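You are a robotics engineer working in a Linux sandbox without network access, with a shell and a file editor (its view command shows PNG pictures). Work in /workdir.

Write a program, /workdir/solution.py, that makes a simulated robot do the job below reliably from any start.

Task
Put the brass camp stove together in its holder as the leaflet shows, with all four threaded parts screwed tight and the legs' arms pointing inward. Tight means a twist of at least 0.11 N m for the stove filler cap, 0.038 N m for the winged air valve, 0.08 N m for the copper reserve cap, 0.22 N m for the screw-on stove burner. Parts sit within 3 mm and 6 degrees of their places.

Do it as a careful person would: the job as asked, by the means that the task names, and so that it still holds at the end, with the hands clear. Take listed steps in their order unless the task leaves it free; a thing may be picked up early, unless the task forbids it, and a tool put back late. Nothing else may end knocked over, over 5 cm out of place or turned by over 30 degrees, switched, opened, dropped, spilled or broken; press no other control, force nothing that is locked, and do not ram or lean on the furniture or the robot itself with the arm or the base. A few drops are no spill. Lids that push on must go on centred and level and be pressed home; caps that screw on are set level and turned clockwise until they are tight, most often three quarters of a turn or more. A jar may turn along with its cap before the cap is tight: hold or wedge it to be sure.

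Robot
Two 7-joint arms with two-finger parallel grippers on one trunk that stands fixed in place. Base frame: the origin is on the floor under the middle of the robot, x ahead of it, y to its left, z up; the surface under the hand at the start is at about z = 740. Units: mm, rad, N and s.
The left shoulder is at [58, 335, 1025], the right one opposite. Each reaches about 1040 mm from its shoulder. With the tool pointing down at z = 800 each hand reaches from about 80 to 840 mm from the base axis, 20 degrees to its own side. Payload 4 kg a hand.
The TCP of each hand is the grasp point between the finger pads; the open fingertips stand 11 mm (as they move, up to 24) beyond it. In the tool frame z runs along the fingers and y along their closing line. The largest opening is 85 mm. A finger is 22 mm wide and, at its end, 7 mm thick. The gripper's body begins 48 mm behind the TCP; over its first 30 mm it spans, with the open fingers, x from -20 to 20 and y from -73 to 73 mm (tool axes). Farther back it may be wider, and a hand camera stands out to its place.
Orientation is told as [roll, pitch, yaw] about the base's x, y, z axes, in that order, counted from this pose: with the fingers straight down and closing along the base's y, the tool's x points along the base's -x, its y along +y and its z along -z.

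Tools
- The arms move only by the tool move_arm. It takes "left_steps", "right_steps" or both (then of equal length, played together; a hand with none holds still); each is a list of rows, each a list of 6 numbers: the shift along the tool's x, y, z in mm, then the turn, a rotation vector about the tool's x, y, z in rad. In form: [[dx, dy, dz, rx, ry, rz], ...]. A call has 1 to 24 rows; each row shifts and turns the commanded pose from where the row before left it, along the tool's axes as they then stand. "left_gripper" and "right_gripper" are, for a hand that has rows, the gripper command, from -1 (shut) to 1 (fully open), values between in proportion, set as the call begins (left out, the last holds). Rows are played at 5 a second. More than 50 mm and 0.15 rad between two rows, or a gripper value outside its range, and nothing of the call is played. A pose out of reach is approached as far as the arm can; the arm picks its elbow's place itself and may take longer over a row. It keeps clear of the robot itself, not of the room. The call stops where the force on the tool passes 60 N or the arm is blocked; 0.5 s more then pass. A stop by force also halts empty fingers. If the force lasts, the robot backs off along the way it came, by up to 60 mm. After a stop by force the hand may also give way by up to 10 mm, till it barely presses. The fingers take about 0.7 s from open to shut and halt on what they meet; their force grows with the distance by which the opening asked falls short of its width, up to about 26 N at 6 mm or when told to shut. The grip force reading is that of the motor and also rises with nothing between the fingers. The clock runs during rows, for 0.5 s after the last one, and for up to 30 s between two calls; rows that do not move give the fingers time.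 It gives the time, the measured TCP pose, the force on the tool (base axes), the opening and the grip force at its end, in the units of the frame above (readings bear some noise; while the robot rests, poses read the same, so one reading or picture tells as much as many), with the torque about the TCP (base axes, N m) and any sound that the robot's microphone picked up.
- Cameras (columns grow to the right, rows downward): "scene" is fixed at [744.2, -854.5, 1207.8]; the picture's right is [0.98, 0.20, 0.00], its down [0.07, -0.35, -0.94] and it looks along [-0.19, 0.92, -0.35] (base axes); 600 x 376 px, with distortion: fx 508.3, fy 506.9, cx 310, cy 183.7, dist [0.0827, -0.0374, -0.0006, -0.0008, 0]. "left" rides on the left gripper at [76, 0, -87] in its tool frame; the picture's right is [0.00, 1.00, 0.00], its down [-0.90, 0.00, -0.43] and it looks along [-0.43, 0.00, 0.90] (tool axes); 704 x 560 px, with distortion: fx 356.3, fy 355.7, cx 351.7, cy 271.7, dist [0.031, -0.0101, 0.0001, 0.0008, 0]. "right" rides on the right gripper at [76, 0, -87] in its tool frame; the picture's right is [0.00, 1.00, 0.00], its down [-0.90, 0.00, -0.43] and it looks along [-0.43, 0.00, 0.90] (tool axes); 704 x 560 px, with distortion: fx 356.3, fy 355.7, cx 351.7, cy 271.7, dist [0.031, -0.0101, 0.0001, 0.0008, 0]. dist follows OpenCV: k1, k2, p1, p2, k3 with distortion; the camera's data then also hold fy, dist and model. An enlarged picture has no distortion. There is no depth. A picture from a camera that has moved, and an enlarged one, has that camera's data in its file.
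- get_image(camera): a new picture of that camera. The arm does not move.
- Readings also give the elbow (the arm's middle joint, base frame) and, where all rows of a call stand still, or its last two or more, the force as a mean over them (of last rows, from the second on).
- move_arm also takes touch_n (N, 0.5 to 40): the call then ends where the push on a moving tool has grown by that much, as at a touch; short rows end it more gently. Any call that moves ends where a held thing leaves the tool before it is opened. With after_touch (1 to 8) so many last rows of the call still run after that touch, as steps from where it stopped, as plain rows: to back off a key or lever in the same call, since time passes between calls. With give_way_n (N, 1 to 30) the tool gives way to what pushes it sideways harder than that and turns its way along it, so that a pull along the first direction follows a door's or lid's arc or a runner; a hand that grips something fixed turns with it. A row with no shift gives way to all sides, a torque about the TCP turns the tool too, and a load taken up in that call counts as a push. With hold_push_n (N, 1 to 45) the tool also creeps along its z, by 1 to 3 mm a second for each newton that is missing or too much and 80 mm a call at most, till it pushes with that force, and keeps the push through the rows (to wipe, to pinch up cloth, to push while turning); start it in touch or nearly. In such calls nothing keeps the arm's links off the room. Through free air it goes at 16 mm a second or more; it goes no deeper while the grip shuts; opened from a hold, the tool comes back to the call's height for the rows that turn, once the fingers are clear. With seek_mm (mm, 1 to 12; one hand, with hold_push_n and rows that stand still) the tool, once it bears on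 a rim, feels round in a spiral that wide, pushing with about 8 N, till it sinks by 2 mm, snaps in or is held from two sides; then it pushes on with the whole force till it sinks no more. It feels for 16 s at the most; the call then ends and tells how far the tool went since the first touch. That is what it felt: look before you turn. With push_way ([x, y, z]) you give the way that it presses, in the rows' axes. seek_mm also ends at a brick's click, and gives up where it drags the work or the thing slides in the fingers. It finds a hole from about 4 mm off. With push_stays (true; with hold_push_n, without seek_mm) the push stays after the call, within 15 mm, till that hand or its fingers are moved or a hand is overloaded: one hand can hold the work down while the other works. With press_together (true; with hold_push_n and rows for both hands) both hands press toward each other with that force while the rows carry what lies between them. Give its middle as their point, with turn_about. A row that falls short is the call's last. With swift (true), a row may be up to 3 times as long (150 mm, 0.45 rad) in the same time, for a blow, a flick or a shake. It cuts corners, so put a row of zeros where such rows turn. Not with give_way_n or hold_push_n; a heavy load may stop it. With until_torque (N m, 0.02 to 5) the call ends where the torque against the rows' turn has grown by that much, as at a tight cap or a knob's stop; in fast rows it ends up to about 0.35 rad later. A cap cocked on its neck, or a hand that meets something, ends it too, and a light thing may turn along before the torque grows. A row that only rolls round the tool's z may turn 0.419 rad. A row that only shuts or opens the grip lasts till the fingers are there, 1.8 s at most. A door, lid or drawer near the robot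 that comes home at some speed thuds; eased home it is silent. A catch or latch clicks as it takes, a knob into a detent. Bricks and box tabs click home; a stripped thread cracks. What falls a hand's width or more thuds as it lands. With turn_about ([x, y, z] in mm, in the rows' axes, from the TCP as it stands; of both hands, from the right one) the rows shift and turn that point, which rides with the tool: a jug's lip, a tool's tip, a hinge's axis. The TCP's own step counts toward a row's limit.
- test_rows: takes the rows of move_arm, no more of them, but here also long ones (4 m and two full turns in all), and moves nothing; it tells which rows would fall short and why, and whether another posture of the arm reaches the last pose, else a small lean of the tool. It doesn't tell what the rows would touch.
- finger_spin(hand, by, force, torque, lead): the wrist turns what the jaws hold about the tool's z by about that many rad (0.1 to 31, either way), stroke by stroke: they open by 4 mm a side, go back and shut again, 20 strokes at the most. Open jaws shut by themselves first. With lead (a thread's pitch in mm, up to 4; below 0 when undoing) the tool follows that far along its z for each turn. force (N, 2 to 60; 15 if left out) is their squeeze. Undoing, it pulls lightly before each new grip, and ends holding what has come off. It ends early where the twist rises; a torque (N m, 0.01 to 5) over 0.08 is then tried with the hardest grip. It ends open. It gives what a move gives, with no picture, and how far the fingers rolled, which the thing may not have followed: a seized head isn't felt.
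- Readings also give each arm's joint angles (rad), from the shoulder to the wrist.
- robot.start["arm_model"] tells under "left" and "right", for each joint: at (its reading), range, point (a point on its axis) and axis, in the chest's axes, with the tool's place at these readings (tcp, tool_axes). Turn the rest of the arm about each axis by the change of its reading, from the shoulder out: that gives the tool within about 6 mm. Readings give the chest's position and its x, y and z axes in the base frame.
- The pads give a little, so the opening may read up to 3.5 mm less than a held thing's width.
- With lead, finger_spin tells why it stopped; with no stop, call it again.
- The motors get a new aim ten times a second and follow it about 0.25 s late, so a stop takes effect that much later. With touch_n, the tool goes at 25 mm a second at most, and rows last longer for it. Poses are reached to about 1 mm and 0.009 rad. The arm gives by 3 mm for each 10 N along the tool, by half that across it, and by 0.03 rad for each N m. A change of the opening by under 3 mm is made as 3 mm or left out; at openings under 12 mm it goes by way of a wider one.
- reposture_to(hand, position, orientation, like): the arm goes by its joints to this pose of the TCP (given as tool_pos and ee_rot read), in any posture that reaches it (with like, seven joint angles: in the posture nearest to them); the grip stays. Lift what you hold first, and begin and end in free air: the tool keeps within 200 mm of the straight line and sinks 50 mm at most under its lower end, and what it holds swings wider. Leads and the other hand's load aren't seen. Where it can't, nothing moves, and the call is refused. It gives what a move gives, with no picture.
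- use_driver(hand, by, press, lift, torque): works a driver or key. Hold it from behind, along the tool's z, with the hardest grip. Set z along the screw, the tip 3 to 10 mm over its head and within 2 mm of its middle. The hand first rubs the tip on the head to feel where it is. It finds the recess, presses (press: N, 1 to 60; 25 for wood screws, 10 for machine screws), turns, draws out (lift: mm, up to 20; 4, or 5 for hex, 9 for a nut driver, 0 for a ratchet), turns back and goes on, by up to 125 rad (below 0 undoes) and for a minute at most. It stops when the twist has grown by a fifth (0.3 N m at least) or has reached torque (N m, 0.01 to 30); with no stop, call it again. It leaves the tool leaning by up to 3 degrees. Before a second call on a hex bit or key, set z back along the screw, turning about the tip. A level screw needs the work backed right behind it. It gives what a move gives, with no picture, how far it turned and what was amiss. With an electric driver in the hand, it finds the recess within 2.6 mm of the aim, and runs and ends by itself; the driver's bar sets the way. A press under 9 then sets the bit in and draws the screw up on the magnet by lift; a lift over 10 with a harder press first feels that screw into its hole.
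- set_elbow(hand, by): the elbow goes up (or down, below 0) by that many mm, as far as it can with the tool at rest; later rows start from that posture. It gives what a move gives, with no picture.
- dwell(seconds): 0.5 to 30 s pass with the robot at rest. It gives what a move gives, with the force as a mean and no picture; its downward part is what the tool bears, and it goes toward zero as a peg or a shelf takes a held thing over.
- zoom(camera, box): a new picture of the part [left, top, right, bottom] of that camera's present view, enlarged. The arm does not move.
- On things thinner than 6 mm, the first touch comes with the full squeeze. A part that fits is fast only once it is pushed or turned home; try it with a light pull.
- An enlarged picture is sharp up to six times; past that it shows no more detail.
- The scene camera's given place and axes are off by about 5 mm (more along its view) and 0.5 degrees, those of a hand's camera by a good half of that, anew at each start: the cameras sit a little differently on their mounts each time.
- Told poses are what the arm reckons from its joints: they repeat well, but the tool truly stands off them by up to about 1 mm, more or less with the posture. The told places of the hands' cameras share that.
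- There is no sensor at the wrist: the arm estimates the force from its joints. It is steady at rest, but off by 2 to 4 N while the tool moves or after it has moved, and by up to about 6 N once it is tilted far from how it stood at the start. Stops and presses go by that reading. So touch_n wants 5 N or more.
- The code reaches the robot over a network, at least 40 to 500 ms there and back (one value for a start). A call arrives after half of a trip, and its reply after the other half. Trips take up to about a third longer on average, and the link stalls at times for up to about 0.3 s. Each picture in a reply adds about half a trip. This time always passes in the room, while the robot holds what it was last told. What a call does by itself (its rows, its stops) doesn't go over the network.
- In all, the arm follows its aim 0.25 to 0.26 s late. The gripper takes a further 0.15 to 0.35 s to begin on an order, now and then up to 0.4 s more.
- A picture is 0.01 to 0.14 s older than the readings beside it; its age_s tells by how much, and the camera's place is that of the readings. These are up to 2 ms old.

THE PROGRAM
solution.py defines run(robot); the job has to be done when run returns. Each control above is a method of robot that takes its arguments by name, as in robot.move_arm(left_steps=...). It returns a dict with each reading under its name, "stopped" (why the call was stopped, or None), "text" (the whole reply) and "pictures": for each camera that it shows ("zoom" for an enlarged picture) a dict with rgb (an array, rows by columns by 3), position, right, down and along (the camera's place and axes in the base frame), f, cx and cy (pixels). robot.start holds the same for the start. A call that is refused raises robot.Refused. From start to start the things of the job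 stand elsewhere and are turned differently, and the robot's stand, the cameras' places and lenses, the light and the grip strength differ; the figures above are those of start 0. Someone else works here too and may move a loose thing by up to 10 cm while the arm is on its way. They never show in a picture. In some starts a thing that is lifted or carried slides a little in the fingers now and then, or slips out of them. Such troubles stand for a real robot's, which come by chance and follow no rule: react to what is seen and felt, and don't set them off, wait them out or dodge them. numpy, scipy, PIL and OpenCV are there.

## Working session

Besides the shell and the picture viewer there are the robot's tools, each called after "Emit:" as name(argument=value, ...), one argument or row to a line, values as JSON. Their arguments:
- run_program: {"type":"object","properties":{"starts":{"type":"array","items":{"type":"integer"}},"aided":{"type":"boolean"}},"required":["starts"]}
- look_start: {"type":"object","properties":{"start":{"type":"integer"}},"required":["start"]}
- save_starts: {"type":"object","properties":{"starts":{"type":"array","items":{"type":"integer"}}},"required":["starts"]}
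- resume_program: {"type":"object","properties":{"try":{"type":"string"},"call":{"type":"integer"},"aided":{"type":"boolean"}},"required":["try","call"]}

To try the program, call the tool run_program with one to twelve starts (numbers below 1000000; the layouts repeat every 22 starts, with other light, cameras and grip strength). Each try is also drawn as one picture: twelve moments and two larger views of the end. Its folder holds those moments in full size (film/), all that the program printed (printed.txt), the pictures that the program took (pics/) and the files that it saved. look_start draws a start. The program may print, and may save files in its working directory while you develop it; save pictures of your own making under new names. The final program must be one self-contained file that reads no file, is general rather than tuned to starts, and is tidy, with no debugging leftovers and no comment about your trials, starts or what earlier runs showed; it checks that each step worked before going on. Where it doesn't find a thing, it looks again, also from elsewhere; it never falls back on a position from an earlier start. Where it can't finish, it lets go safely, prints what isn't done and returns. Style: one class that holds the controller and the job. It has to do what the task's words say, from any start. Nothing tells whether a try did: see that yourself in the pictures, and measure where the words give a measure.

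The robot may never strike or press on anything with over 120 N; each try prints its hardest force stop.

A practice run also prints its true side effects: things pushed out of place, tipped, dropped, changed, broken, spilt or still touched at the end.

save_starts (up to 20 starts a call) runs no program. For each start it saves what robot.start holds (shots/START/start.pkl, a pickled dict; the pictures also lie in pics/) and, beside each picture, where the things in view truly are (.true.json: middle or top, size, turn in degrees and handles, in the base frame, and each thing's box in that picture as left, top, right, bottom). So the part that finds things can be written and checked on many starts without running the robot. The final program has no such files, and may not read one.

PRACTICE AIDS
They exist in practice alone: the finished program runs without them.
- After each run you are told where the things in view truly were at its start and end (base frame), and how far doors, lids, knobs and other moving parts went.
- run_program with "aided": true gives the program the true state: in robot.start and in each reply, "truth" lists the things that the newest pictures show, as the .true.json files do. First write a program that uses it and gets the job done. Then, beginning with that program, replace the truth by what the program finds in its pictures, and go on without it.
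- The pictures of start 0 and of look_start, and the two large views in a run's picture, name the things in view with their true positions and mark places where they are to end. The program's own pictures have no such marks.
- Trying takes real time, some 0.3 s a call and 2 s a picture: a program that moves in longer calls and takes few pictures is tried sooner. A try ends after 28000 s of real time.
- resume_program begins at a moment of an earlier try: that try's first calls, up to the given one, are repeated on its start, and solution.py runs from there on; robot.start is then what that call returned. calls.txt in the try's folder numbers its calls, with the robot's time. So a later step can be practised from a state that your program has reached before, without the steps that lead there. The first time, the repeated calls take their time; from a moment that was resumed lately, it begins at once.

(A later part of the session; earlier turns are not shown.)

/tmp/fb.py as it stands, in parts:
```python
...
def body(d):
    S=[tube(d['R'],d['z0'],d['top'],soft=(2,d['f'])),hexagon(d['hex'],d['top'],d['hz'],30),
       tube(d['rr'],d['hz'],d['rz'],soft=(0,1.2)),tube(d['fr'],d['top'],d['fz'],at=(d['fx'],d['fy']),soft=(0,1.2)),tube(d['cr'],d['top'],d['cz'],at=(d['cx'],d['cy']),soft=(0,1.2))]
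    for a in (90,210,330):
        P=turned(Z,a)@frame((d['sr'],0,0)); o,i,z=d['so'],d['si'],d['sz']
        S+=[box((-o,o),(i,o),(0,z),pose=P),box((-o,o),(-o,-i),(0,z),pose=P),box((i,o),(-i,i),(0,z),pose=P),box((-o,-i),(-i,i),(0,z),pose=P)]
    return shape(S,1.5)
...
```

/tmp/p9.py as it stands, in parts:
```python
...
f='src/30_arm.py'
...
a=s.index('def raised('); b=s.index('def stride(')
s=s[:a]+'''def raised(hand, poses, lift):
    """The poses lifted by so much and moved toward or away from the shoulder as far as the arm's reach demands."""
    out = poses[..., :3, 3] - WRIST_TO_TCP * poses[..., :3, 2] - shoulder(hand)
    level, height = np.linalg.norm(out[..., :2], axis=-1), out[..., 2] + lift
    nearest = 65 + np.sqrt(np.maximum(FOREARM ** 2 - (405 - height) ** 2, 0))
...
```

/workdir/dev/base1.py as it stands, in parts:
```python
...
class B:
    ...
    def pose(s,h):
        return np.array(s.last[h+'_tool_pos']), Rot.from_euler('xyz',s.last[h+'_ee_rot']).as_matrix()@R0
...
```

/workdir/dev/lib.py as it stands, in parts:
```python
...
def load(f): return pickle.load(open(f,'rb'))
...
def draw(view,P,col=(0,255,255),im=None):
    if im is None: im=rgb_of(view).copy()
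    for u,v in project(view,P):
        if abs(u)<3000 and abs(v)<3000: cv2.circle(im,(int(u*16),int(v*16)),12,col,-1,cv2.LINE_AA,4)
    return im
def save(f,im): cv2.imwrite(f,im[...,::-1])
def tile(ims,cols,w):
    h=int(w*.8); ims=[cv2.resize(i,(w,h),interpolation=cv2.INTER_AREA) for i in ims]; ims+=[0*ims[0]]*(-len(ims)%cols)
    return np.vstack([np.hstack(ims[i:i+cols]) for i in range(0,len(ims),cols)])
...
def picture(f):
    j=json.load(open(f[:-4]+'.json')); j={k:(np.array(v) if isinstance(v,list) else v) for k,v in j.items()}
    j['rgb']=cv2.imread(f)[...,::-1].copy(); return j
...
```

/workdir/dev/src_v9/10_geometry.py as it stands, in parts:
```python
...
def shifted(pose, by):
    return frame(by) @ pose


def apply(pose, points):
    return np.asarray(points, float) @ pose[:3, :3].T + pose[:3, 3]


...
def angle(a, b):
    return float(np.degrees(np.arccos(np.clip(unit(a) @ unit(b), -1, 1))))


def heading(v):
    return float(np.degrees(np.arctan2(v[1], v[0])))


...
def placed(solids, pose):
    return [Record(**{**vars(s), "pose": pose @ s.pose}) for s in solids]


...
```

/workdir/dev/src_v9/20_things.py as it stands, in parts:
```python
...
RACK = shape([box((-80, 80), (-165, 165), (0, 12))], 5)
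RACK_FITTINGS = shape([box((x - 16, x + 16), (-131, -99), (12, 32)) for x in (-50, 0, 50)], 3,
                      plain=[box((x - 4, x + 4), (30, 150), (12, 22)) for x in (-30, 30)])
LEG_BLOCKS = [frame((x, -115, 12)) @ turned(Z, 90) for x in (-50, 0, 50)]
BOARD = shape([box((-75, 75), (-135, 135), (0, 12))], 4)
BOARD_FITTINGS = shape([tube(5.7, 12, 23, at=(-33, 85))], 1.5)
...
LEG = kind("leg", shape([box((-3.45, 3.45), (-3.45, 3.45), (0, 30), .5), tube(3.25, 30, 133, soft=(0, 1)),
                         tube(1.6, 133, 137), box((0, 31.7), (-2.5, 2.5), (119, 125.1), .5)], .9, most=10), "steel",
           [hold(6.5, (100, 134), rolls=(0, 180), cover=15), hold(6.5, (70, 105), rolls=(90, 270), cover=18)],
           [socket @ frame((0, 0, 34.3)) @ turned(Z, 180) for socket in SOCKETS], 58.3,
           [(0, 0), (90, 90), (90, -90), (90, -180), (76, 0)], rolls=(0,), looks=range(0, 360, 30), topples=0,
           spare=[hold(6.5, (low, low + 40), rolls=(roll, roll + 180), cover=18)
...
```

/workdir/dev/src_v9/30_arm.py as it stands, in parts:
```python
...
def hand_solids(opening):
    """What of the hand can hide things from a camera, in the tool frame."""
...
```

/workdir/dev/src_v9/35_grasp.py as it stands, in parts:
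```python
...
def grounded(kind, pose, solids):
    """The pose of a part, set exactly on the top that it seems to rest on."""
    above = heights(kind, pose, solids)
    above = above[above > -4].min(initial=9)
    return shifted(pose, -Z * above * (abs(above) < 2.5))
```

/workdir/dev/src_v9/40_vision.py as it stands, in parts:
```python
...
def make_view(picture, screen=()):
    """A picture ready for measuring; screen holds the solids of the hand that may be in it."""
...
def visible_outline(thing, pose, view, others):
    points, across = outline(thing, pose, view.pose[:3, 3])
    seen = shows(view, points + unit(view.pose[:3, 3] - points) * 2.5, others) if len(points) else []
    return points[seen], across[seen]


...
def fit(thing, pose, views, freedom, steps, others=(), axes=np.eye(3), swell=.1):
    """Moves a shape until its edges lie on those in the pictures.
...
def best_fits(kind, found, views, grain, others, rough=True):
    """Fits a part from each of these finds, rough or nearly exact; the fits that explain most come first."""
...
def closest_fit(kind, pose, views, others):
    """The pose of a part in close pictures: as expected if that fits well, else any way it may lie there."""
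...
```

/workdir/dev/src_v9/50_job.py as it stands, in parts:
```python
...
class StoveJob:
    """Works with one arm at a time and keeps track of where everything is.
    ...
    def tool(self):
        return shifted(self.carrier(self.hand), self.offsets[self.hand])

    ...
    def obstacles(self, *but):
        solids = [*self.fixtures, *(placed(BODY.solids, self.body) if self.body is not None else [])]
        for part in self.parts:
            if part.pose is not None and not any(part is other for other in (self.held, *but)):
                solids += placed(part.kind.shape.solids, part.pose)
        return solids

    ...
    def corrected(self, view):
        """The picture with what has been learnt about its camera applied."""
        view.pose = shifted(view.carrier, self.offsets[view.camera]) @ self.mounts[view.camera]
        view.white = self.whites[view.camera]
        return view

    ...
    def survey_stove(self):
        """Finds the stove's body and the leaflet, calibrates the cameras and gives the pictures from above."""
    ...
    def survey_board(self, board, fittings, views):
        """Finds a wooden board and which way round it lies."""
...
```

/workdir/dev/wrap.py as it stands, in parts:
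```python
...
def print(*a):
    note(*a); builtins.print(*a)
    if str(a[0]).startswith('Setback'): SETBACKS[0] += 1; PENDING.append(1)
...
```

View /workdir/runs/050_start214/film.png

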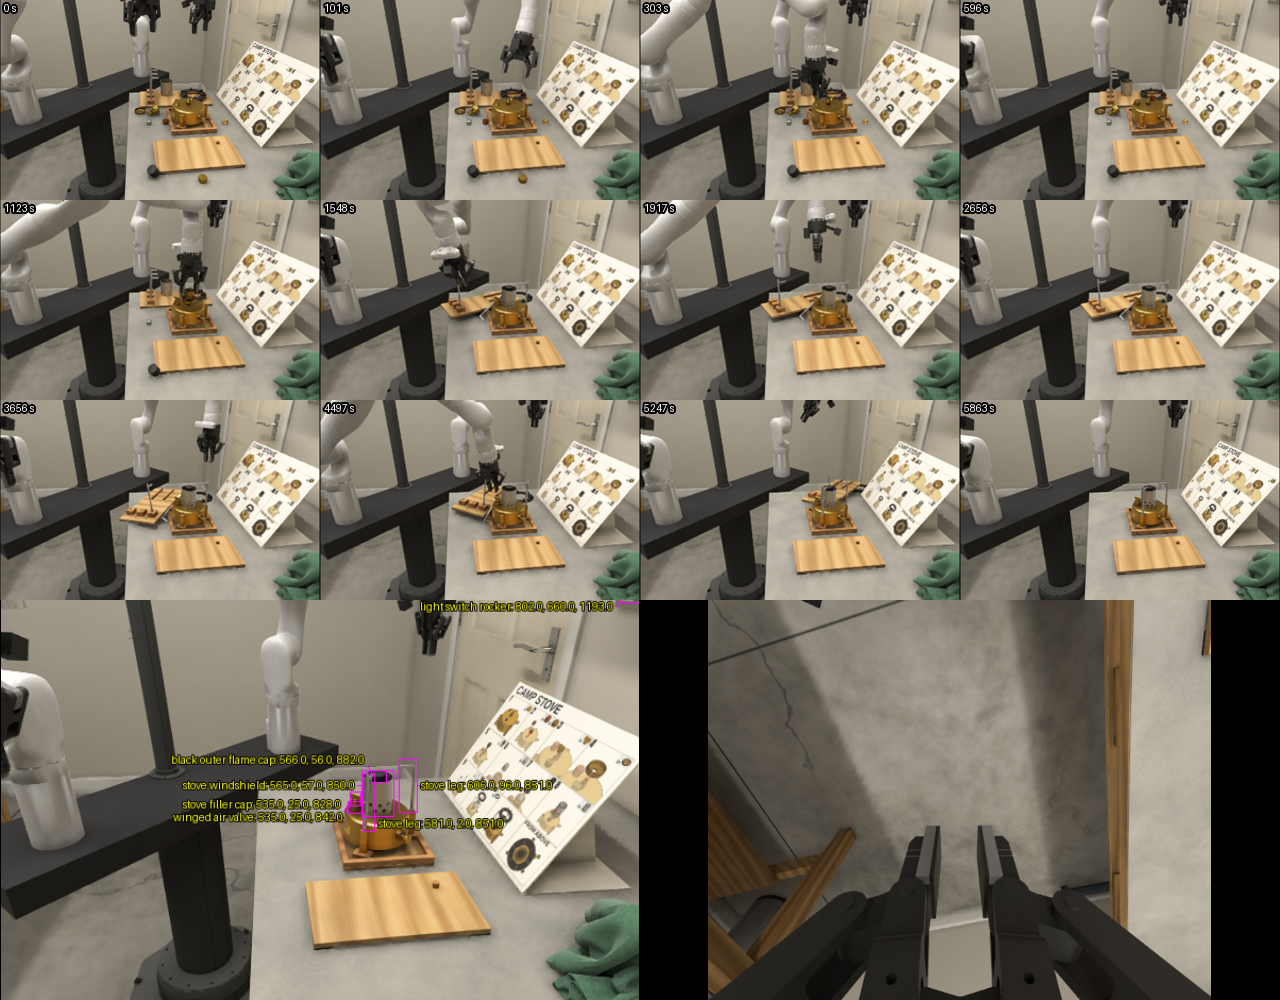

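```bash
cd /workdir; ls runs/050_start214 runs/050_start214/film; head -5 runs/050_start214/calls.txt; cat /tmp/tl.py; grep -n -v "zoom\|dwell\|move_arm" runs/050_start214/calls.txt | head; awk '$1>=760 && $1<=1100' runs/050_start214/calls.txt | cut -c1-60 | paste -sd' ' | cut -c1-9000
```

```text
runs/050_start214:
calls.txt
film
film.png
pics
printed.txt
solution.py

runs/050_start214/film:
00_0s.png
01_101s.png
02_303s.png
03_596s.png
04_1123s.png
05_1548s.png
06_1917s.png
07_2656s.png
08_3656s.png
09_4497s.png
10_5247s.png
11_5863s.png
1 3.4 s move_arm
2 4.8 s move_arm
3 5.9 s dwell
4 6.0 s zoom
5 7.9 s move_arm
import sys,glob,cv2,numpy as np,json
d='/workdir/runs/'+sys.argv[1]; a,b=int(sys.argv[2]),int(sys.argv[3]); cols=int(sys.argv[4]); w=int(sys.argv[5]); only=sys.argv[6] if len(sys.argv)>6 else None
zc=[l.split() for l in open(d+'/calls.txt') if l.split()[-1]=='zoom']
F=sorted(glob.glob(d+'/pics/*_zoom.png'),key=lambda f:int(f.split('/')[-1].split('_')[0]))
assert len(F)==len(zc),(len(F),len(zc))
ims=[]
for z,f in zip(zc,F):
    if a<=int(z[0])<=b:
        j=json.load(open(f[:-4]+'.json')); scene=j['position'][1]<-700
        if only=='scene' and not scene: continue
        im=cv2.resize(cv2.imread(f),(w,int(w*.75)),interpolation=cv2.INTER_AREA); cv2.putText(im,f'{z[0]} {z[1]}s',(5,22),0,.7,(255,255,0),2); ims.append(im)
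ims+=[0*ims[0]]*(-len(ims)%cols)
cv2.imwrite('/tmp/a.png',np.vstack([np.hstack(ims[i:i+cols]) for i in range(0,len(ims),cols)])); print(len(ims))
210:210 425.1 s reposture_to
356:356 732.7 s reposture_to
1370:1370 3214.2 s reposture_to
1780:1780 4503.4 s reposture_to
1783:1783 4514.6 s reposture_to
1787:1787 4527.0 s reposture_to
1804:1804 4578.9 s reposture_to
1874:1874 4823.3 s reposture_to
1877:1877 4838.7 s reposture_to
1881:1881 4857.3 s reposture_to
760 1352.0 s move_arm 761 1352.9 s move_arm 762 1353.7 s move_arm 763 1354.5 s move_arm 764 1355.9 s move_arm 765 1370.7 s move_arm 766 1375.5 s move_arm 767 1376.5 s dwell 768 1376.6 s zoom 769 1376.8 s zoom 770 1380.8 s move_arm 771 1382.0 s dwell 772 1382.0 s zoom 773 1382.2 s zoom 774 1387.1 s move_arm 775 1387.9 s move_arm 776 1388.7 s move_arm 777 1389.5 s move_arm 778 1393.2 s move_arm 779 1394.4 s move_arm 780 1395.8 s move_arm 781 1397.1 s move_arm 782 1398.2 s dwell 783 1398.3 s zoom 784 1400.6 s move_arm 785 1401.7 s dwell 786 1401.8 s zoom 787 1402.0 s zoom 788 1404.7 s move_arm 789 1405.8 s dwell 790 1405.8 s zoom 791 1409.0 s move_arm 792 1410.1 s dwell 793 1410.2 s zoom 794 1413.8 s move_arm 795 1414.9 s dwell 796 1415.0 s zoom 797 1416.0 s move_arm 798 1418.2 s move_arm 799 1419.0 s move_arm 800 1419.8 s move_arm 801 1420.6 s move_arm 802 1421.8 s move_arm 803 1422.8 s move_arm 804 1423.6 s move_arm 805 1424.4 s move_arm 806 1425.8 s move_arm 807 1430.7 s move_arm 808 1432.8 s dwell 809 1434.0 s move_arm 810 1435.2 s move_arm 811 1436.2 s move_arm 812 1437.3 s dwell 813 1437.4 s zoom 814 1440.2 s move_arm 815 1441.3 s dwell 816 1441.4 s zoom 817 1453.7 s move_arm 818 1454.8 s dwell 819 1454.9 s zoom 820 1470.1 s move_arm 821 1471.2 s dwell 822 1471.3 s zoom 823 1473.6 s move_arm 824 1474.7 s dwell 825 1474.8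 s zoom 826 1478.8 s move_arm 827 1479.9 s dwell 828 1480.0 s zoom 829 1511.8 s move_arm 830 1512.8 s dwell 831 1513.0 s zoom 832 1516.1 s move_arm 833 1517.2 s dwell 834 1517.2 s zoom 835 1528.3 s move_arm 836 1529.4 s dwell 837 1529.5 s zoom 838 1543.6 s move_arm 839 1544.7 s dwell 840 1544.8 s zoom 841 1547.4 s move_arm 842 1548.5 s dwell 843 1548.6 s zoom 844 1560.8 s move_arm 845 1561.9 s dwell 846 1562.0 s zoom 847 1576.8 s move_arm 848 1577.9 s dwell 849 1578.0 s zoom 850 1579.9 s move_arm 851 1581.0 s dwell 852 1581.1 s zoom 853 1593.4 s move_arm 854 1594.5 s dwell 855 1594.6 s zoom 856 1608.6 s move_arm 857 1609.7 s dwell 858 1609.8 s zoom 859 1612.5 s move_arm 860 1613.6 s dwell 861 1613.7 s zoom 862 1622.4 s move_arm 863 1623.5 s dwell 864 1623.6 s zoom 865 1635.5 s move_arm 866 1636.6 s dwell 867 1636.7 s zoom 868 1639.0 s move_arm 869 1640.1 s dwell 870 1640.2 s zoom 871 1650.3 s move_arm 872 1651.4 s dwell 873 1651.5 s zoom 874 1664.9 s move_arm 875 1666.0 s dwell 876 1666.1 s zoom 877 1668.6 s move_arm 878 1669.7 s dwell 879 1669.8 s zoom 880 1680.6 s move_arm 881 1681.7 s dwell 882 1681.8 s zoom 883 1695.2 s move_arm 884 1696.3 s dwell 885 1696.3 s zoom 886 1698.9 s move_arm 887 1700.0 s dwell 888 1700.0 s zoom 889 1710.2 s move_arm 890 1711.3 s dwell 891 1711.3 s zoom 892 1724.4 s move_arm 893 1725.5 s dwell 894 1725.6 s zoom 895 1728.4 s move_arm 896 1729.5 s dwell 897 1729.5 s zoom 898 1739.4 s move_arm 899 1740.5 s dwell 900 1740.6 s zoom 901 1752.8 s move_arm 902 1754.0 s dwell 903 1754.0 s zoom 904 1756.0 s move_arm 905 1757.0 s dwell 906 1757.1 s zoom 907 1767.8 s move_arm 908 1768.9 s dwell 909 1769.0 s zoom 910 1780.8 s move_arm 911 1781.9 s dwell 912 1782.0 s zoom 913 1785.3 s move_arm 914 1786.3 s dwell 915 1786.5 s zoom 916 1796.0 s move_arm 917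 1797.1 s dwell 918 1797.2 s zoom 919 1809.8 s move_arm 920 1810.9 s dwell 921 1811.0 s zoom 922 1813.7 s move_arm 923 1814.8 s dwell 924 1814.8 s zoom 925 1817.6 s move_arm 926 1818.7 s dwell 927 1818.8 s zoom 928 1821.4 s move_arm 929 1822.5 s dwell 930 1822.6 s zoom 931 1824.8 s move_arm 932 1825.9 s dwell 933 1826.0 s zoom 934 1828.1 s move_arm 935 1829.2 s dwell 936 1829.3 s zoom 937 1831.1 s move_arm 938 1832.2 s dwell 939 1832.4 s zoom 940 1835.8 s move_arm 941 1836.9 s dwell 942 1837.0 s zoom 943 1840.9 s move_arm 944 1843.8 s move_arm 945 1844.9 s dwell 946 1845.0 s zoom 947 1847.0 s move_arm 948 1848.1 s dwell 949 1848.2 s zoom 950 1850.0 s move_arm 951 1851.1 s dwell 952 1851.1 s zoom 953 1855.2 s move_arm 954 1856.3 s dwell 955 1856.4 s zoom 956 1888.9 s move_arm 957 1890.0 s dwell 958 1890.0 s zoom 959 1893.0 s move_arm 960 1894.0 s dwell 961 1894.2 s zoom 962 1903.3 s move_arm 963 1904.4 s dwell 964 1904.5 s zoom 965 1917.3 s move_arm 966 1918.4 s dwell 967 1918.5 s zoom 968 1921.8 s move_arm 969 1922.9 s dwell 970 1923.0 s zoom 971 1934.3 s move_arm 972 1935.4 s dwell 973 1935.5 s zoom 974 1953.1 s move_arm 975 1956.3 s move_arm 976 1957.4 s dwell 977 1957.5 s zoom 978 1960.2 s move_arm 979 1961.3 s dwell 980 1961.4 s zoom 981 1972.8 s move_arm 982 1973.9 s dwell 983 1974.0 s zoom 984 1988.6 s move_arm 985 1989.7 s dwell 986 1989.8 s zoom 987 1993.1 s move_arm 988 1994.2 s dwell 989 1994.3 s zoom 990 2004.8 s move_arm 991 2005.9 s dwell 992 2006.0 s zoom 993 2021.2 s move_arm 994 2022.2 s dwell 995 2022.3 s zoom 996 2025.0 s move_arm 997 2026.1 s dwell 998 2026.2 s zoom 999 2037.1 s move_arm 1000 2038.2 s dwell 1001 2038.3 s zoom 1002 2050.8 s move_arm 1003 2051.9 s dwell 1004 2052.2 s zoom 1005 2055.4 s move_arm 1006 2056.4 s dwell 1007 2056.5 s zoom 1008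 2066.1 s move_arm 1009 2067.2 s dwell 1010 2067.3 s zoom 1011 2078.7 s move_arm 1012 2079.8 s dwell 1013 2079.9 s zoom 1014 2082.0 s move_arm 1015 2083.1 s dwell 1016 2083.2 s zoom 1017 2094.0 s move_arm 1018 2095.1 s dwell 1019 2095.1 s zoom 1020 2108.6 s move_arm 1021 2109.7 s dwell 1022 2109.8 s zoom 1023 2112.3 s move_arm 1024 2113.3 s dwell 1025 2113.4 s zoom 1026 2124.3 s move_arm 1027 2125.4 s dwell 1028 2125.5 s zoom 1029 2139.2 s move_arm 1030 2140.3 s dwell 1031 2140.4 s zoom 1032 2142.5 s move_arm 1033 2143.6 s dwell 1034 2143.7 s zoom 1035 2152.4 s move_arm 1036 2153.5 s dwell 1037 2153.6 s zoom 1038 2167.0 s move_arm 1039 2168.1 s dwell 1040 2168.2 s zoom 1041 2171.9 s move_arm 1042 2173.0 s dwell 1043 2173.1 s zoom 1044 2182.4 s move_arm 1045 2183.5 s dwell 1046 2183.6 s zoom 1047 2214.6 s move_arm 1048 2215.7 s dwell 1049 2215.8 s zoom 1050 2218.5 s move_arm 1051 2219.6 s dwell 1052 2219.7 s zoom 1053 2231.9 s move_arm 1054 2234.6 s move_arm 1055 2235.7 s dwell 1056 2235.8 s zoom 1057 2248.6 s move_arm 1058 2249.7 s dwell 1059 2249.8 s zoom 1060 2253.1 s move_arm 1061 2254.2 s dwell 1062 2254.3 s zoom 1063 2256.0 s move_arm 1064 2257.1 s dwell 1065 2257.2 s zoom 1066 2289.0 s move_arm 1067 2290.1 s dwell 1068 2290.2 s zoom 1069 2292.5 s move_arm 1070 2293.6 s dwell 1071 2293.7 s zoom 1072 2303.2 s move_arm 1073 2304.2 s dwell 1074 2304.3 s zoom 1075 2316.2 s move_arm 1076 2317.3 s dwell 1077 2317.4 s zoom 1078 2320.7 s move_arm 1079 2321.8 s dwell 1080 2321.9 s zoom 1081 2332.1 s move_arm 1082 2333.2 s dwell 1083 2333.2 s zoom 1084 2344.2 s move_arm 1085 2345.3 s dwell 1086 2345.4 s zoom 1087 2348.1 s move_arm 1088 2349.2 s dwell 1089 2349.3 s zoom 1090 2359.7 s move_arm 1091 2360.8 s dwell 1092 2360.9 s zoom 1093 2373.4 s move_arm 1094 2374.4 s dwell 1095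 2374.6 s zoom 1096 2377.8 s move_arm 1097 2378.9 s dwell 1098 2379.0 s zoom 1099 2390.0 s move_arm 1100 2391.1 s dwell
```

```bash
cd /workdir; python3 /tmp/tl.py 050_start214 783 834 4 400
```

```text
16
```

View /tmp/a.png

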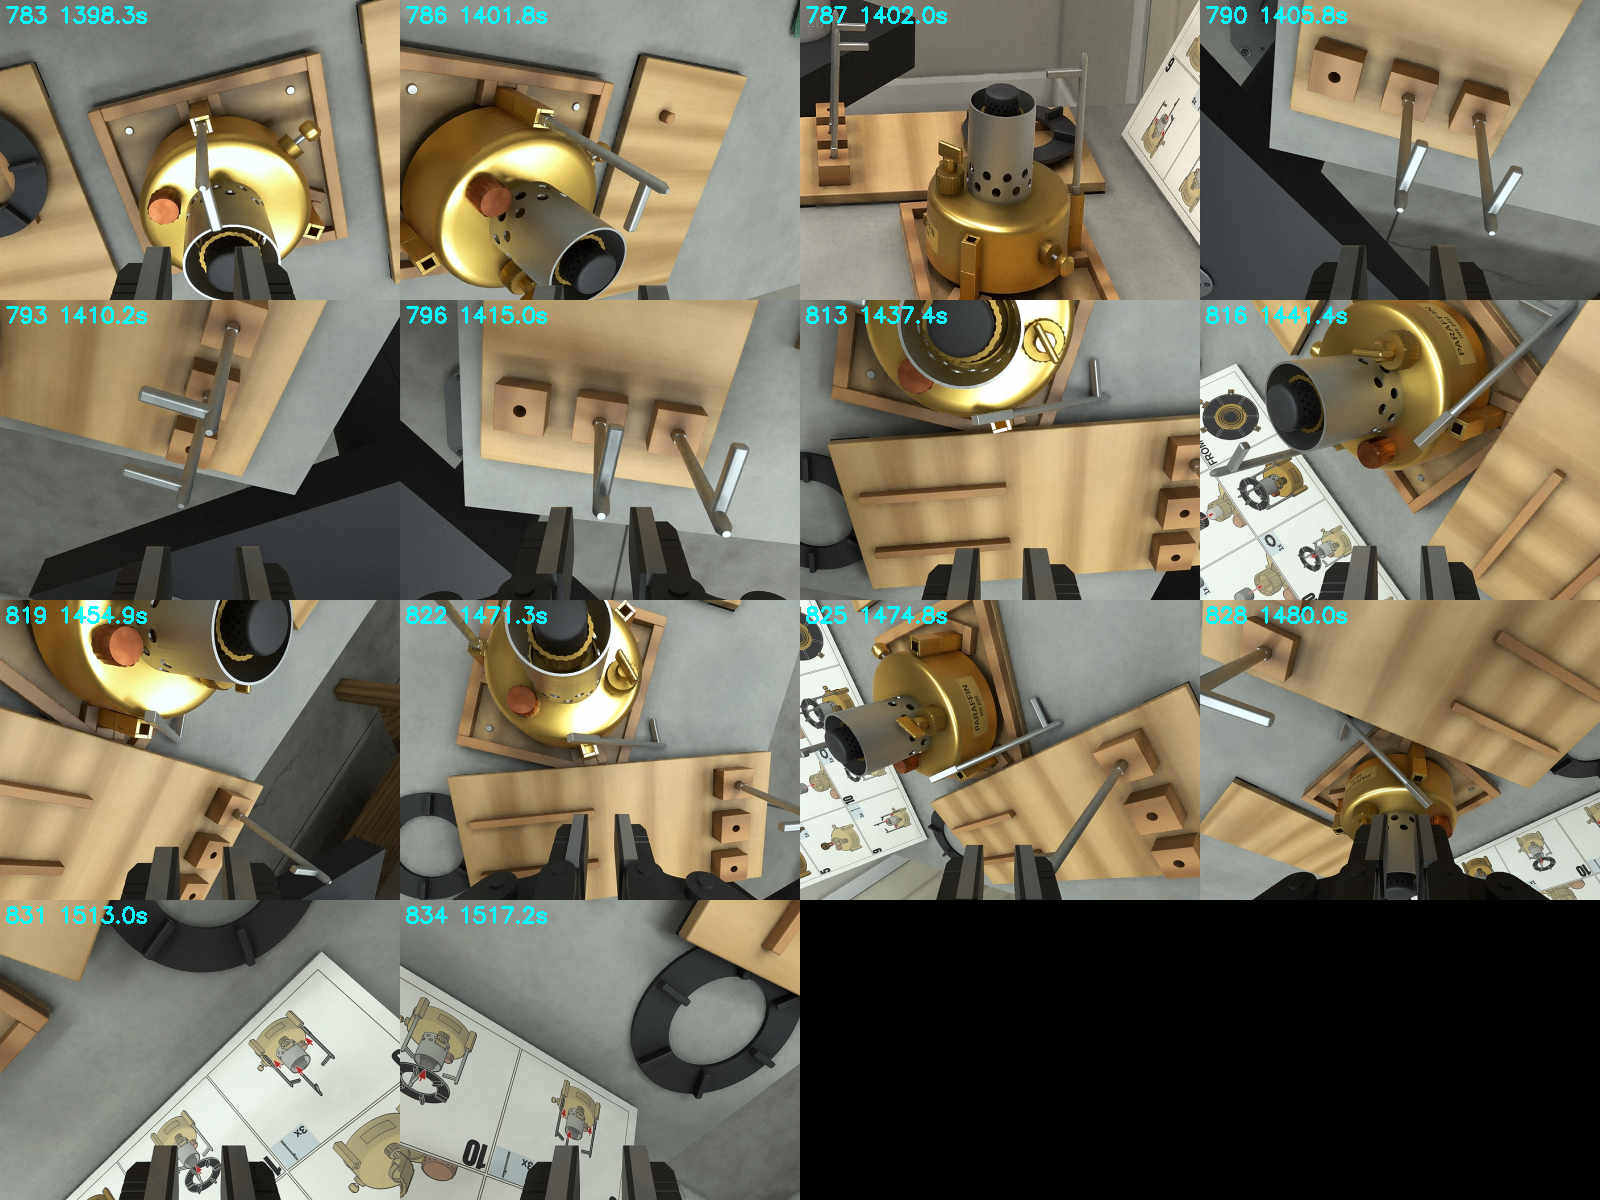

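```bash
cd /workdir; cat > dev/probe_lift.py <<'E'
import numpy as np
from scipy.spatial.transform import Rotation
def run(robot):
    r = dict(robot.start)
    hand = max(('left', 'right'), key=lambda h: r[h + '_grasp_force'])
    def show(tag):
        print(tag, round(r['t'], 1), hand, *[(k, np.round(r[hand + '_' + k], 3).tolist()) for k in ('tool_pos', 'ee_rot', 'wrist_force', 'moment', 'finger_gap', 'grasp_force')], r.get('stopped'))
    def pics():
        r.update(robot.zoom(camera='scene', box=[190, 110, 390, 235]))
        print([(t['name'], t['centre'], t.get('yaw')) for t in r.get('truth', []) if any(w in t['name'] for w in ('leg', 'frame', 'ring'))])
        r.update(robot.zoom(camera=hand, box=[176, 140, 528, 420]))
    def up(by, n):
        R = Rotation.from_euler('xyz', r[hand + '_ee_rot']).as_matrix() @ np.diag([-1., 1, -1])
        r.update(robot.move_arm(**{hand + '_steps': [[*(R.T @ [0, 0, by / n]), 0, 0, 0]] * n}))
    show('start'); print(r['text']); pics()
    up(32, 4); show('lifted'); r.update(robot.dwell(seconds=.5)); show('dwell'); pics()
    up(30, 2); show('lifted more'); r.update(robot.dwell(seconds=.5)); show('dwell'); pics()
E
cp dev/probe_lift.py solution.py
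```

```text
(no output)
```

Emit:
resume_program(
  try="050_start214",
  call=805,
  aided=true,
)

```text
start 214: the program ran to its end; ended at 1430 s after 10 calls; force stops 0; side effects: st leg1 is still touched; picture: runs/051_start214/film.png
truly, at the start (base frame, mm): spirit cup middle [368.0, -14.0, 746.0], turned -116.0 degrees; inner flame cap middle [461.0, -61.0, 749.0], turned -123.0 degrees; black outer flame cap middle [655.0, -260.0, 757.0], turned -35.0 degrees; stove windshield middle [356.0, 186.0, 787.0], turned -47.0 degrees; stove leg middle [303.0, 150.0, 820.0], turned -137.0 degrees; stove leg middle [337.0, 114.0, 820.0], turned -137.0 degrees; stove leg middle [372.0, 77.0, 820.0], turned -137.0 degrees; iron pot ring middle [474.0, 243.0, 768.0], turned -47.0 degrees; stove filler cap middle [776.0, -187.0, 751.0], turned -38.0 degrees; winged air valve middle [692.0, 137.0, 746.0], turned -33.0 degrees; copper reserve cap middle [509.0, -17.0, 749.0], turned -21.0 degrees; screw-on stove burner middle [424.0, 9.0, 757.0], turned 166.0 degrees; stove frame board middle [409.0, 181.0, 756.0], turned -47.0 degrees; brass stove body middle [575.0, 57.0, 796.0], turned -45.0 degrees; stove leaflet middle [766.0, 276.0, 873.0], turned -42.0 degrees; stove burner board middle [702.0, -102.0, 751.0], turned -44.0 degrees
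truly, at the end (base frame, mm): spirit cup middle [565.0, 57.0, 833.0], turned 168.0 degrees; inner flame cap middle [566.0, 57.0, 879.0], turned -123.0 degrees; black outer flame cap middle [565.0, 56.0, 882.0], turned -18.0 degrees; stove windshield middle [566.0, 56.0, 850.0], turned -62.0 degrees; stove leg middle [606.0, 96.0, 851.0], turned 44.0 degrees; stove leg middle [329.0, 105.0, 881.0], turned -132.0 degrees; stove leg middle [370.0, 72.0, 878.0], turned -134.0 degrees; iron pot ring middle [452.0, 231.0, 785.0], turned -44.0 degrees; stove filler cap middle [534.0, 25.0, 828.0], turned -1.0 degrees; winged air valve middle [534.0, 25.0, 842.0], turned 179.0 degrees; copper reserve cap middle [554.0, 100.0, 824.0], turned -39.0 degrees; screw-on stove burner middle [566.0, 57.0, 857.0], turned -152.0 degrees; stove frame board middle [390.0, 165.0, 793.0], turned -44.0 degrees; brass stove body middle [575.0, 57.0, 796.0], turned -46.0 degrees
truly, parts that move: light switch rocker turns from -7 (shut) to 7 (open) degrees: 7 at the start, 7 to 7 on the way, 7 at the end; door lever turns from 0 (shut) to 40 (open) degrees: -0 at the start, -0 to -0 on the way, -0 at the end
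start 1424.4 left ('tool_pos', [325.2, 100.8, 876.6]) ('ee_rot', [-0.002, 0.012, -2.223]) ('wrist_force', [0.5, 3.9, -0.5]) ('moment', [0.24, 0.05, -0.15]) ('finger_gap', 6.4) ('grasp_force', 26.9) None
t: 1424.4
left_tool_pos: [325.2, 100.8, 876.6]
left_ee_rot: [-0.002, 0.012, -2.223]
left_wrist_force: [0.5, 3.9, -0.5]
left_moment: [0.24, 0.05, -0.15]
left_finger_gap: 6.4
left_grasp_force: 26.9
left_joint angles: [0.428, 0.377, -0.377, 2.058, 0.216, 0.747, -1.857]
left_elbow: [201.0, 272.0, 1417.0]
right_tool_pos: [420.1, -499.4, 1060.4]
right_ee_rot: [-0.002, -0.002, -1.048]
right_wrist_force: [0.9, -0.8, -0.1]
right_moment: [0.07, 0.22, -0.02]
right_finger_gap: 70.3
right_grasp_force: 0.0
right_joint angles: [-1.302, 0.616, -1.492, 1.538, 0.614, 1.553, 1.909]
right_elbow: [112.1, -562.1, 1371.9]
left joints allow a turn about the tool's z of: [6.109, -2.793]
chest position: [0.1, 0.1, 1024.7]
chest axes: [[1.0, 0.0, 0.0], [0.0, 1.0, -0.0001], [0.0, 0.0001, 1.0]]
[('stove leg', [606.0, 96.0, 851.0], 44.0), ('stove leg', [334.0, 112.0, 821.0], -129.0), ('stove leg', [372.0, 77.0, 820.0], -137.0), ('iron pot ring', [474.0, 243.0, 768.0], -47.0), ('stove frame board', [409.0, 181.0, 756.0], -47.0)]
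lifted 1426.1 left ('tool_pos', [324.2, 100.0, 909.2]) ('ee_rot', [0.0, 0.002, -2.22]) ('wrist_force', [0.7, 1.2, -6.3]) ('moment', [-0.16, 0.0, -0.24]) ('finger_gap', 6.4) ('grasp_force', 26.8) None
dwell 1427.2 left ('tool_pos', [324.1, 99.7, 909.3]) ('ee_rot', [0.002, 0.004, -2.22]) ('wrist_force', [0.2, 0.8, -5.8]) ('moment', [-0.17, -0.07, -0.22]) ('finger_gap', 6.4) ('grasp_force', 26.9) None
[('stove leg', [606.0, 96.0, 851.0], 44.0), ('stove leg', [331.0, 108.0, 852.0], -130.0), ('stove leg', [371.0, 73.0, 850.0], -135.0), ('iron pot ring', [465.0, 236.0, 777.0], -46.0), ('stove frame board', [400.0, 172.0, 775.0], -45.0)]
lifted more 1428.5 left ('tool_pos', [324.0, 99.6, 939.2]) ('ee_rot', [0.002, 0.0, -2.22]) ('wrist_force', [0.9, 1.9, -5.2]) ('moment', [-0.44, 0.03, -0.21]) ('finger_gap', 6.7) ('grasp_force', 27.0) None
dwell 1429.6 left ('tool_pos', [323.9, 99.7, 939.2]) ('ee_rot', [0.002, 0.0, -2.218]) ('wrist_force', [0.3, 1.4, -4.6]) ('moment', [-0.44, 0.02, -0.19]) ('finger_gap', 6.7) ('grasp_force', 27.7) None
[('stove leg', [606.0, 96.0, 851.0], 44.0), ('stove leg', [329.0, 105.0, 881.0], -132.0), ('stove leg', [370.0, 72.0, 878.0], -134.0), ('iron pot ring', [452.0, 231.0, 785.0], -44.0), ('stove frame board', [390.0, 165.0, 793.0], -44.0)]
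```

```bash
cd /workdir; cp dev/solution_050.py solution.py
```

```text
(no output)
```

```bash
cd /workdir; export OMP_NUM_THREADS=1 OPENBLAS_NUM_THREADS=1; ls runs/051_start214/pics; cat > dev/replay214.py <<'E'
exec(open('/workdir/dev/lib.py').read())
d='/workdir/runs/050_start214'
zc=[int(l.split()[0]) for l in open(d+'/calls.txt') if l.split()[-1]=='zoom']
F=dict(zip(zc,sorted(glob.glob(d+'/pics/*_zoom.png'),key=lambda f:int(f.split('/')[-1].split('_')[0]))))
S=load('/workdir/shots/214/start.pkl')
class R: start=S; Refused=ValueError
job=StoveJob(R); told=dict(job.mounts); queue=list(zc)
def view_at(c,camera,opening=85.3):
    p=picture(F[c]); v=make_view(p); scene=p['position'][1]<-700; assert scene==(camera=='scene'),(c,camera)
    v.camera=camera; v.carrier=np.eye(4) if scene else v.pose@np.linalg.inv(told[camera])
    v.tool=shifted(v.carrier,job.offsets[camera]); v.screen=() if scene else placed(hand_solids(opening),v.tool)
    return job.corrected(v)
job.snap=lambda camera,box:view_at(queue.pop(0),camera)
job.travel=lambda goal:None
job.use=lambda hand:setattr(job,'hand',hand)
if __name__=='__main__':
    views=job.survey_stove(); rack=job.survey_board(RACK,RACK_FITTINGS,views); job.survey_board(BOARD,BOARD_FITTINGS,views)
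    print(job.body[:3,3],job.offsets,rack[:3,3],heading(rack[:3,0]),[(rack@b)[:3,3] for b in LEG_BLOCKS])
    pickle.dump((job.mounts,job.offsets,job.whites,job.body,rack,[vars(s) for s in job.fixtures],job.marks),open('/workdir/dev/cal214.pkl','wb'))
E
ls shots/214 2>&1 | head -2
```

```text
859_zoom.json
859_zoom.png
860_zoom.json
860_zoom.png
863_zoom.json
863_zoom.png
864_zoom.json
864_zoom.png
867_zoom.json
867_zoom.png
868_zoom.json
868_zoom.png
ls: cannot access 'shots/214': No such file or directory
```

Emit:
save_starts(
  starts=[214],
)

```text
shots/214: start.pkl, pics/000_scene.true.json, pics/000_right.true.json, pics/000_left.true.json
```

```bash
cd /workdir; export OMP_NUM_THREADS=1 OPENBLAS_NUM_THREADS=1; time python3 dev/replay214.py; cat > /tmp/l.py <<'E'
__name__='x'
exec(open('/workdir/dev/replay214.py').read())
job.mounts,job.offsets,job.whites,job.body,rack,fx,job.marks=load('/workdir/dev/cal214.pkl'); job.fixtures=[Record(**s) for s in fx]
legs=[p for p in job.parts if p.kind is LEG]
for p,b in zip(legs,LEG_BLOCKS): p.pose=p.hole=rack@b
legs[0].pose=job.body@legs[0].seat
part=legs[1]; others=job.obstacles(part)
def tell(tag,P): print(tag,'foot',P[:3,3],'top',apply(P,Z*125),'tilt %.1f'%angle(P[:3,2],Z),'yaw %.1f'%heading(-P[:3,0]))
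tell('hole',part.pose)
V=[view_at(c,'left',20) for c in (790,793)]
f=closest_fit(LEG,part.pose,V,others); tell('fit %.2f %.2f'%(f.score,f.share),f.pose)
P=grounded(LEG,f.pose,job.fixtures)
v=view_at(796,'left',18.5); print('tool',v.tool[:3,3],heading(-v.tool[:3,0]),v.tool[:3,2])
g=fit(LEG.shape,P,[v],(2,2,.6,.3,.3,2),(1.2,.8,.5,.3,.25),others); tell('last %.2f'%g.share,g.pose)
h=best_fits(LEG,[Record(pose=part.pose)],V+[v],2,others)[0]; tell('three %.2f'%h.share,h.pose)
ims=[draw(w,visible_outline(LEG.shape,Q,w,others)[0]) for w,Q in ((V[0],f.pose),(V[1],f.pose),(v,g.pose))]
ims=[draw(w,visible_outline(RACK_FITTINGS,rack,w,others)[0],(255,0,255),im) for w,im in zip(V+[v],ims)]
save('/tmp/a.png',tile(ims,2,800))
E
python3 /tmp/l.py
```

```text
Traceback (most recent call last):
  File "/workdir/dev/replay214.py", line 17, in <module>
    views=job.survey_stove(); rack=job.survey_board(RACK,RACK_FITTINGS,views); job.survey_board(BOARD,BOARD_FITTINGS,views)
  File "/workdir/src/50_job.py", line 232, in survey_stove
    self.calibrate_scene()
    ~~~~~~~~~~~~~~~~~~~~^^
  File "/workdir/src/50_job.py", line 200, in calibrate_scene
    view = self.look(self.body[:3, 3] + Z * 45, 90, "scene")
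  File "/workdir/src/50_job.py", line 145, in look
    return self.snap(camera, [*corner, *(corner + 2 * half)])
           ~~~~~~~~~^^^^^^^^^^^^^^^^^^^^^^^^^^^^^^^^^^^^^^^^^
  File "/workdir/dev/replay214.py", line 13, in <lambda>
    job.snap=lambda camera,box:view_at(queue.pop(0),camera)
                               ~~~~~~~^^^^^^^^^^^^^^^^^^^^^
  File "/workdir/dev/replay214.py", line 9, in view_at
    p=picture(F[c]); v=make_view(p); scene=p['position'][1]<-700; assert scene==(camera=='scene'),(c,camera)
                                                                         ^^^^^^^^^^^^^^^^^^^^^^^^
AssertionError: (58, 'scene')

real	0m55.564s
user	0m54.811s
sys	0m0.261s
Traceback (most recent call last):
  File "/tmp/l.py", line 3, in <module>
    job.mounts,job.offsets,job.whites,job.body,rack,fx,job.marks=load('/workdir/dev/cal214.pkl'); job.fixtures=[Record(**s) for s in fx]
                                                                 ~~~~^^^^^^^^^^^^^^^^^^^^^^^^^^^
  File "<string>", line 4, in load
FileNotFoundError: [Errno 2] No such file or directory: '/workdir/dev/cal214.pkl'
```

View /tmp/a.png

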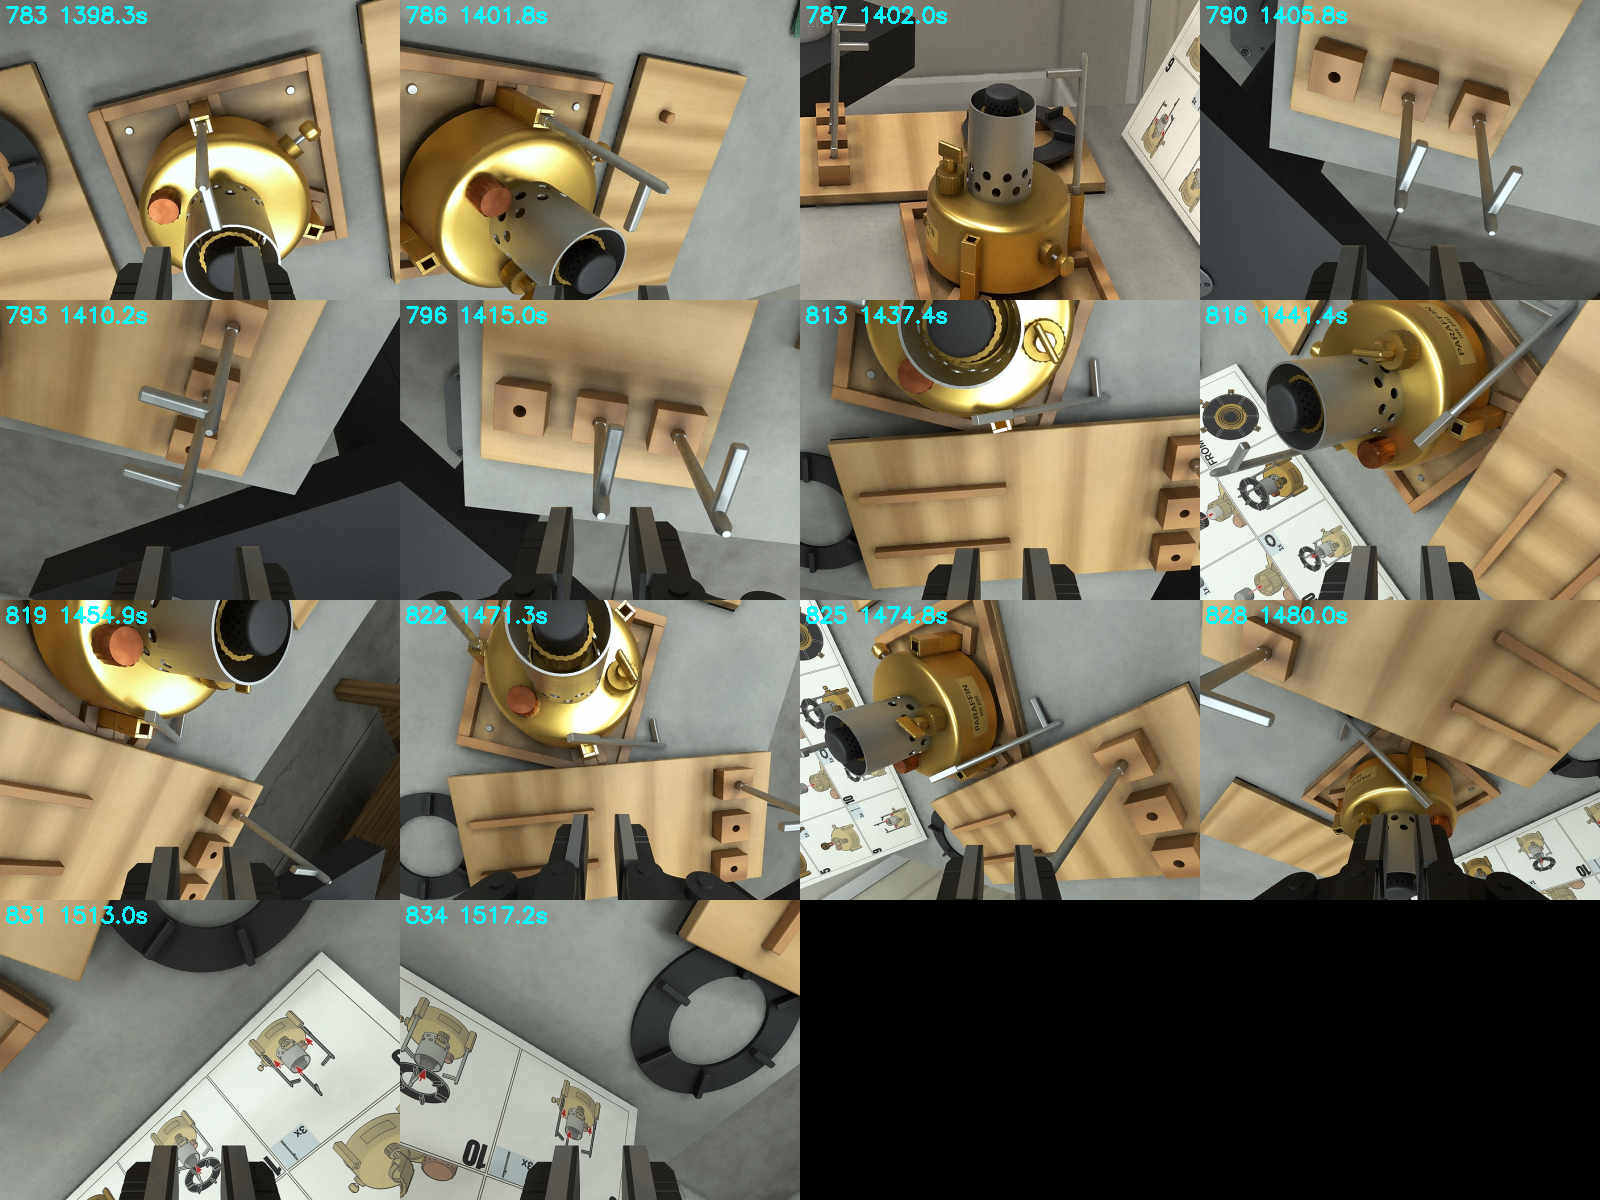

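```bash
cd /workdir; export OMP_NUM_THREADS=1 OPENBLAS_NUM_THREADS=1; cat > /tmp/l0.py <<'E'
__name__='x'
exec(open('/workdir/dev/replay214.py').read())
for c in zc[:27]:
    j=json.load(open(F[c][:-4]+'.json')); print(c,np.round(j['position']),round(j['f']))
E
python3 /tmp/l0.py; awk '$1<=62' runs/050_start214/calls.txt | awk '{printf "%s:%s ",$1,substr($4,1,1)}'
```

```text
4 [ 432.  170. 1101.] 363
7 [ 363.  170. 1161.] 636
8 [ 363.  170. 1161.] 636
11 [ 484.  170. 1147.] 636
12 [ 484.  170. 1147.] 636
15 [ 600.  170. 1119.] 636
16 [ 600.  170. 1119.] 636
20 [ 432. -152. 1100.] 363
23 [ 363. -149. 1162.] 636
24 [ 363. -149. 1162.] 636
27 [ 483. -149. 1147.] 636
28 [ 483. -149. 1147.] 636
31 [ 600. -150. 1120.] 636
32 [ 600. -150. 1120.] 636
35 [ 538.    7. 1039.] 566
38 [ 678.   48. 1014.] 568
41 [ 400.  133. 1032.] 712
44 [ 451.   19. 1075.] 710
48 [ 500.   89. 1034.] 567
51 [ 678.   64. 1014.] 566
54 [565. 195. 994.] 566
57 [ 475.   -6. 1080.] 712
58 [1006. -653. 1249.] 1983
61 [ 474.  151. 1011.] 816
64 [530. 374. 984.] 817
67 [462.  75. 964.] 1198
70 [ 353. -165.  938.] 1428
1:m 2:m 3:d 4:z 5:m 6:d 7:z 8:z 9:m 10:d 11:z 12:z 13:m 14:d 15:z 16:z 17:m 18:m 19:d 20:z 21:m 22:d 23:z 24:z 25:m 26:d 27:z 28:z 29:m 30:d 31:z 32:z 33:m 34:d 35:z 36:m 37:d 38:z 39:m 40:d 41:z 42:m 43:d 44:z 45:m 46:m 47:d 48:z 49:m 50:d 51:z 52:m 53:d 54:z 55:m 56:d 57:z 58:z 59:m 60:d 61:z 62:m 
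```

```bash
cd /workdir; export OMP_NUM_THREADS=1 OPENBLAS_NUM_THREADS=1; sed -i 's/\[1\]<-700/[1]<-600/' dev/replay214.py /tmp/tl.py dev/lib.py; time python3 dev/replay214.py; python3 /tmp/l.py
```

```text
[565.5   56.81 749.  ] {'left': array([-0.51, -0.12,  0.34]), 'right': array([0.51, 0.12, 0.22]), 'scene': array([0., 0., 0.])} [408.26 181.67 740.  ] -46.63192038146271 [array([290.33, 139.05, 752.  ]), array([324.66, 102.7 , 752.  ]), array([358.99,  66.35, 752.  ])]
hole foot [324.66 102.7  752.  ] top [324.66 102.7  877.  ] tilt 0.0 yaw -136.6
fit 0.57 0.62 foot [324.5  101.49 752.85] top [330.89 103.41 877.67] tilt 3.1 yaw -123.8
tool [332.6  103.92 921.51] -127.53852816785562 [-0.05 -0.01 -1.  ]
last 0.57 foot [323.98 101.74 752.38] top [330.43 103.19 877.21] tilt 3.0 yaw -127.0
three 0.57 foot [324.55 101.64 752.84] top [330.81 103.44 877.67] tilt 3.0 yaw -126.8
real	1m12.948s
user	1m12.489s
sys	0m0.210s
```

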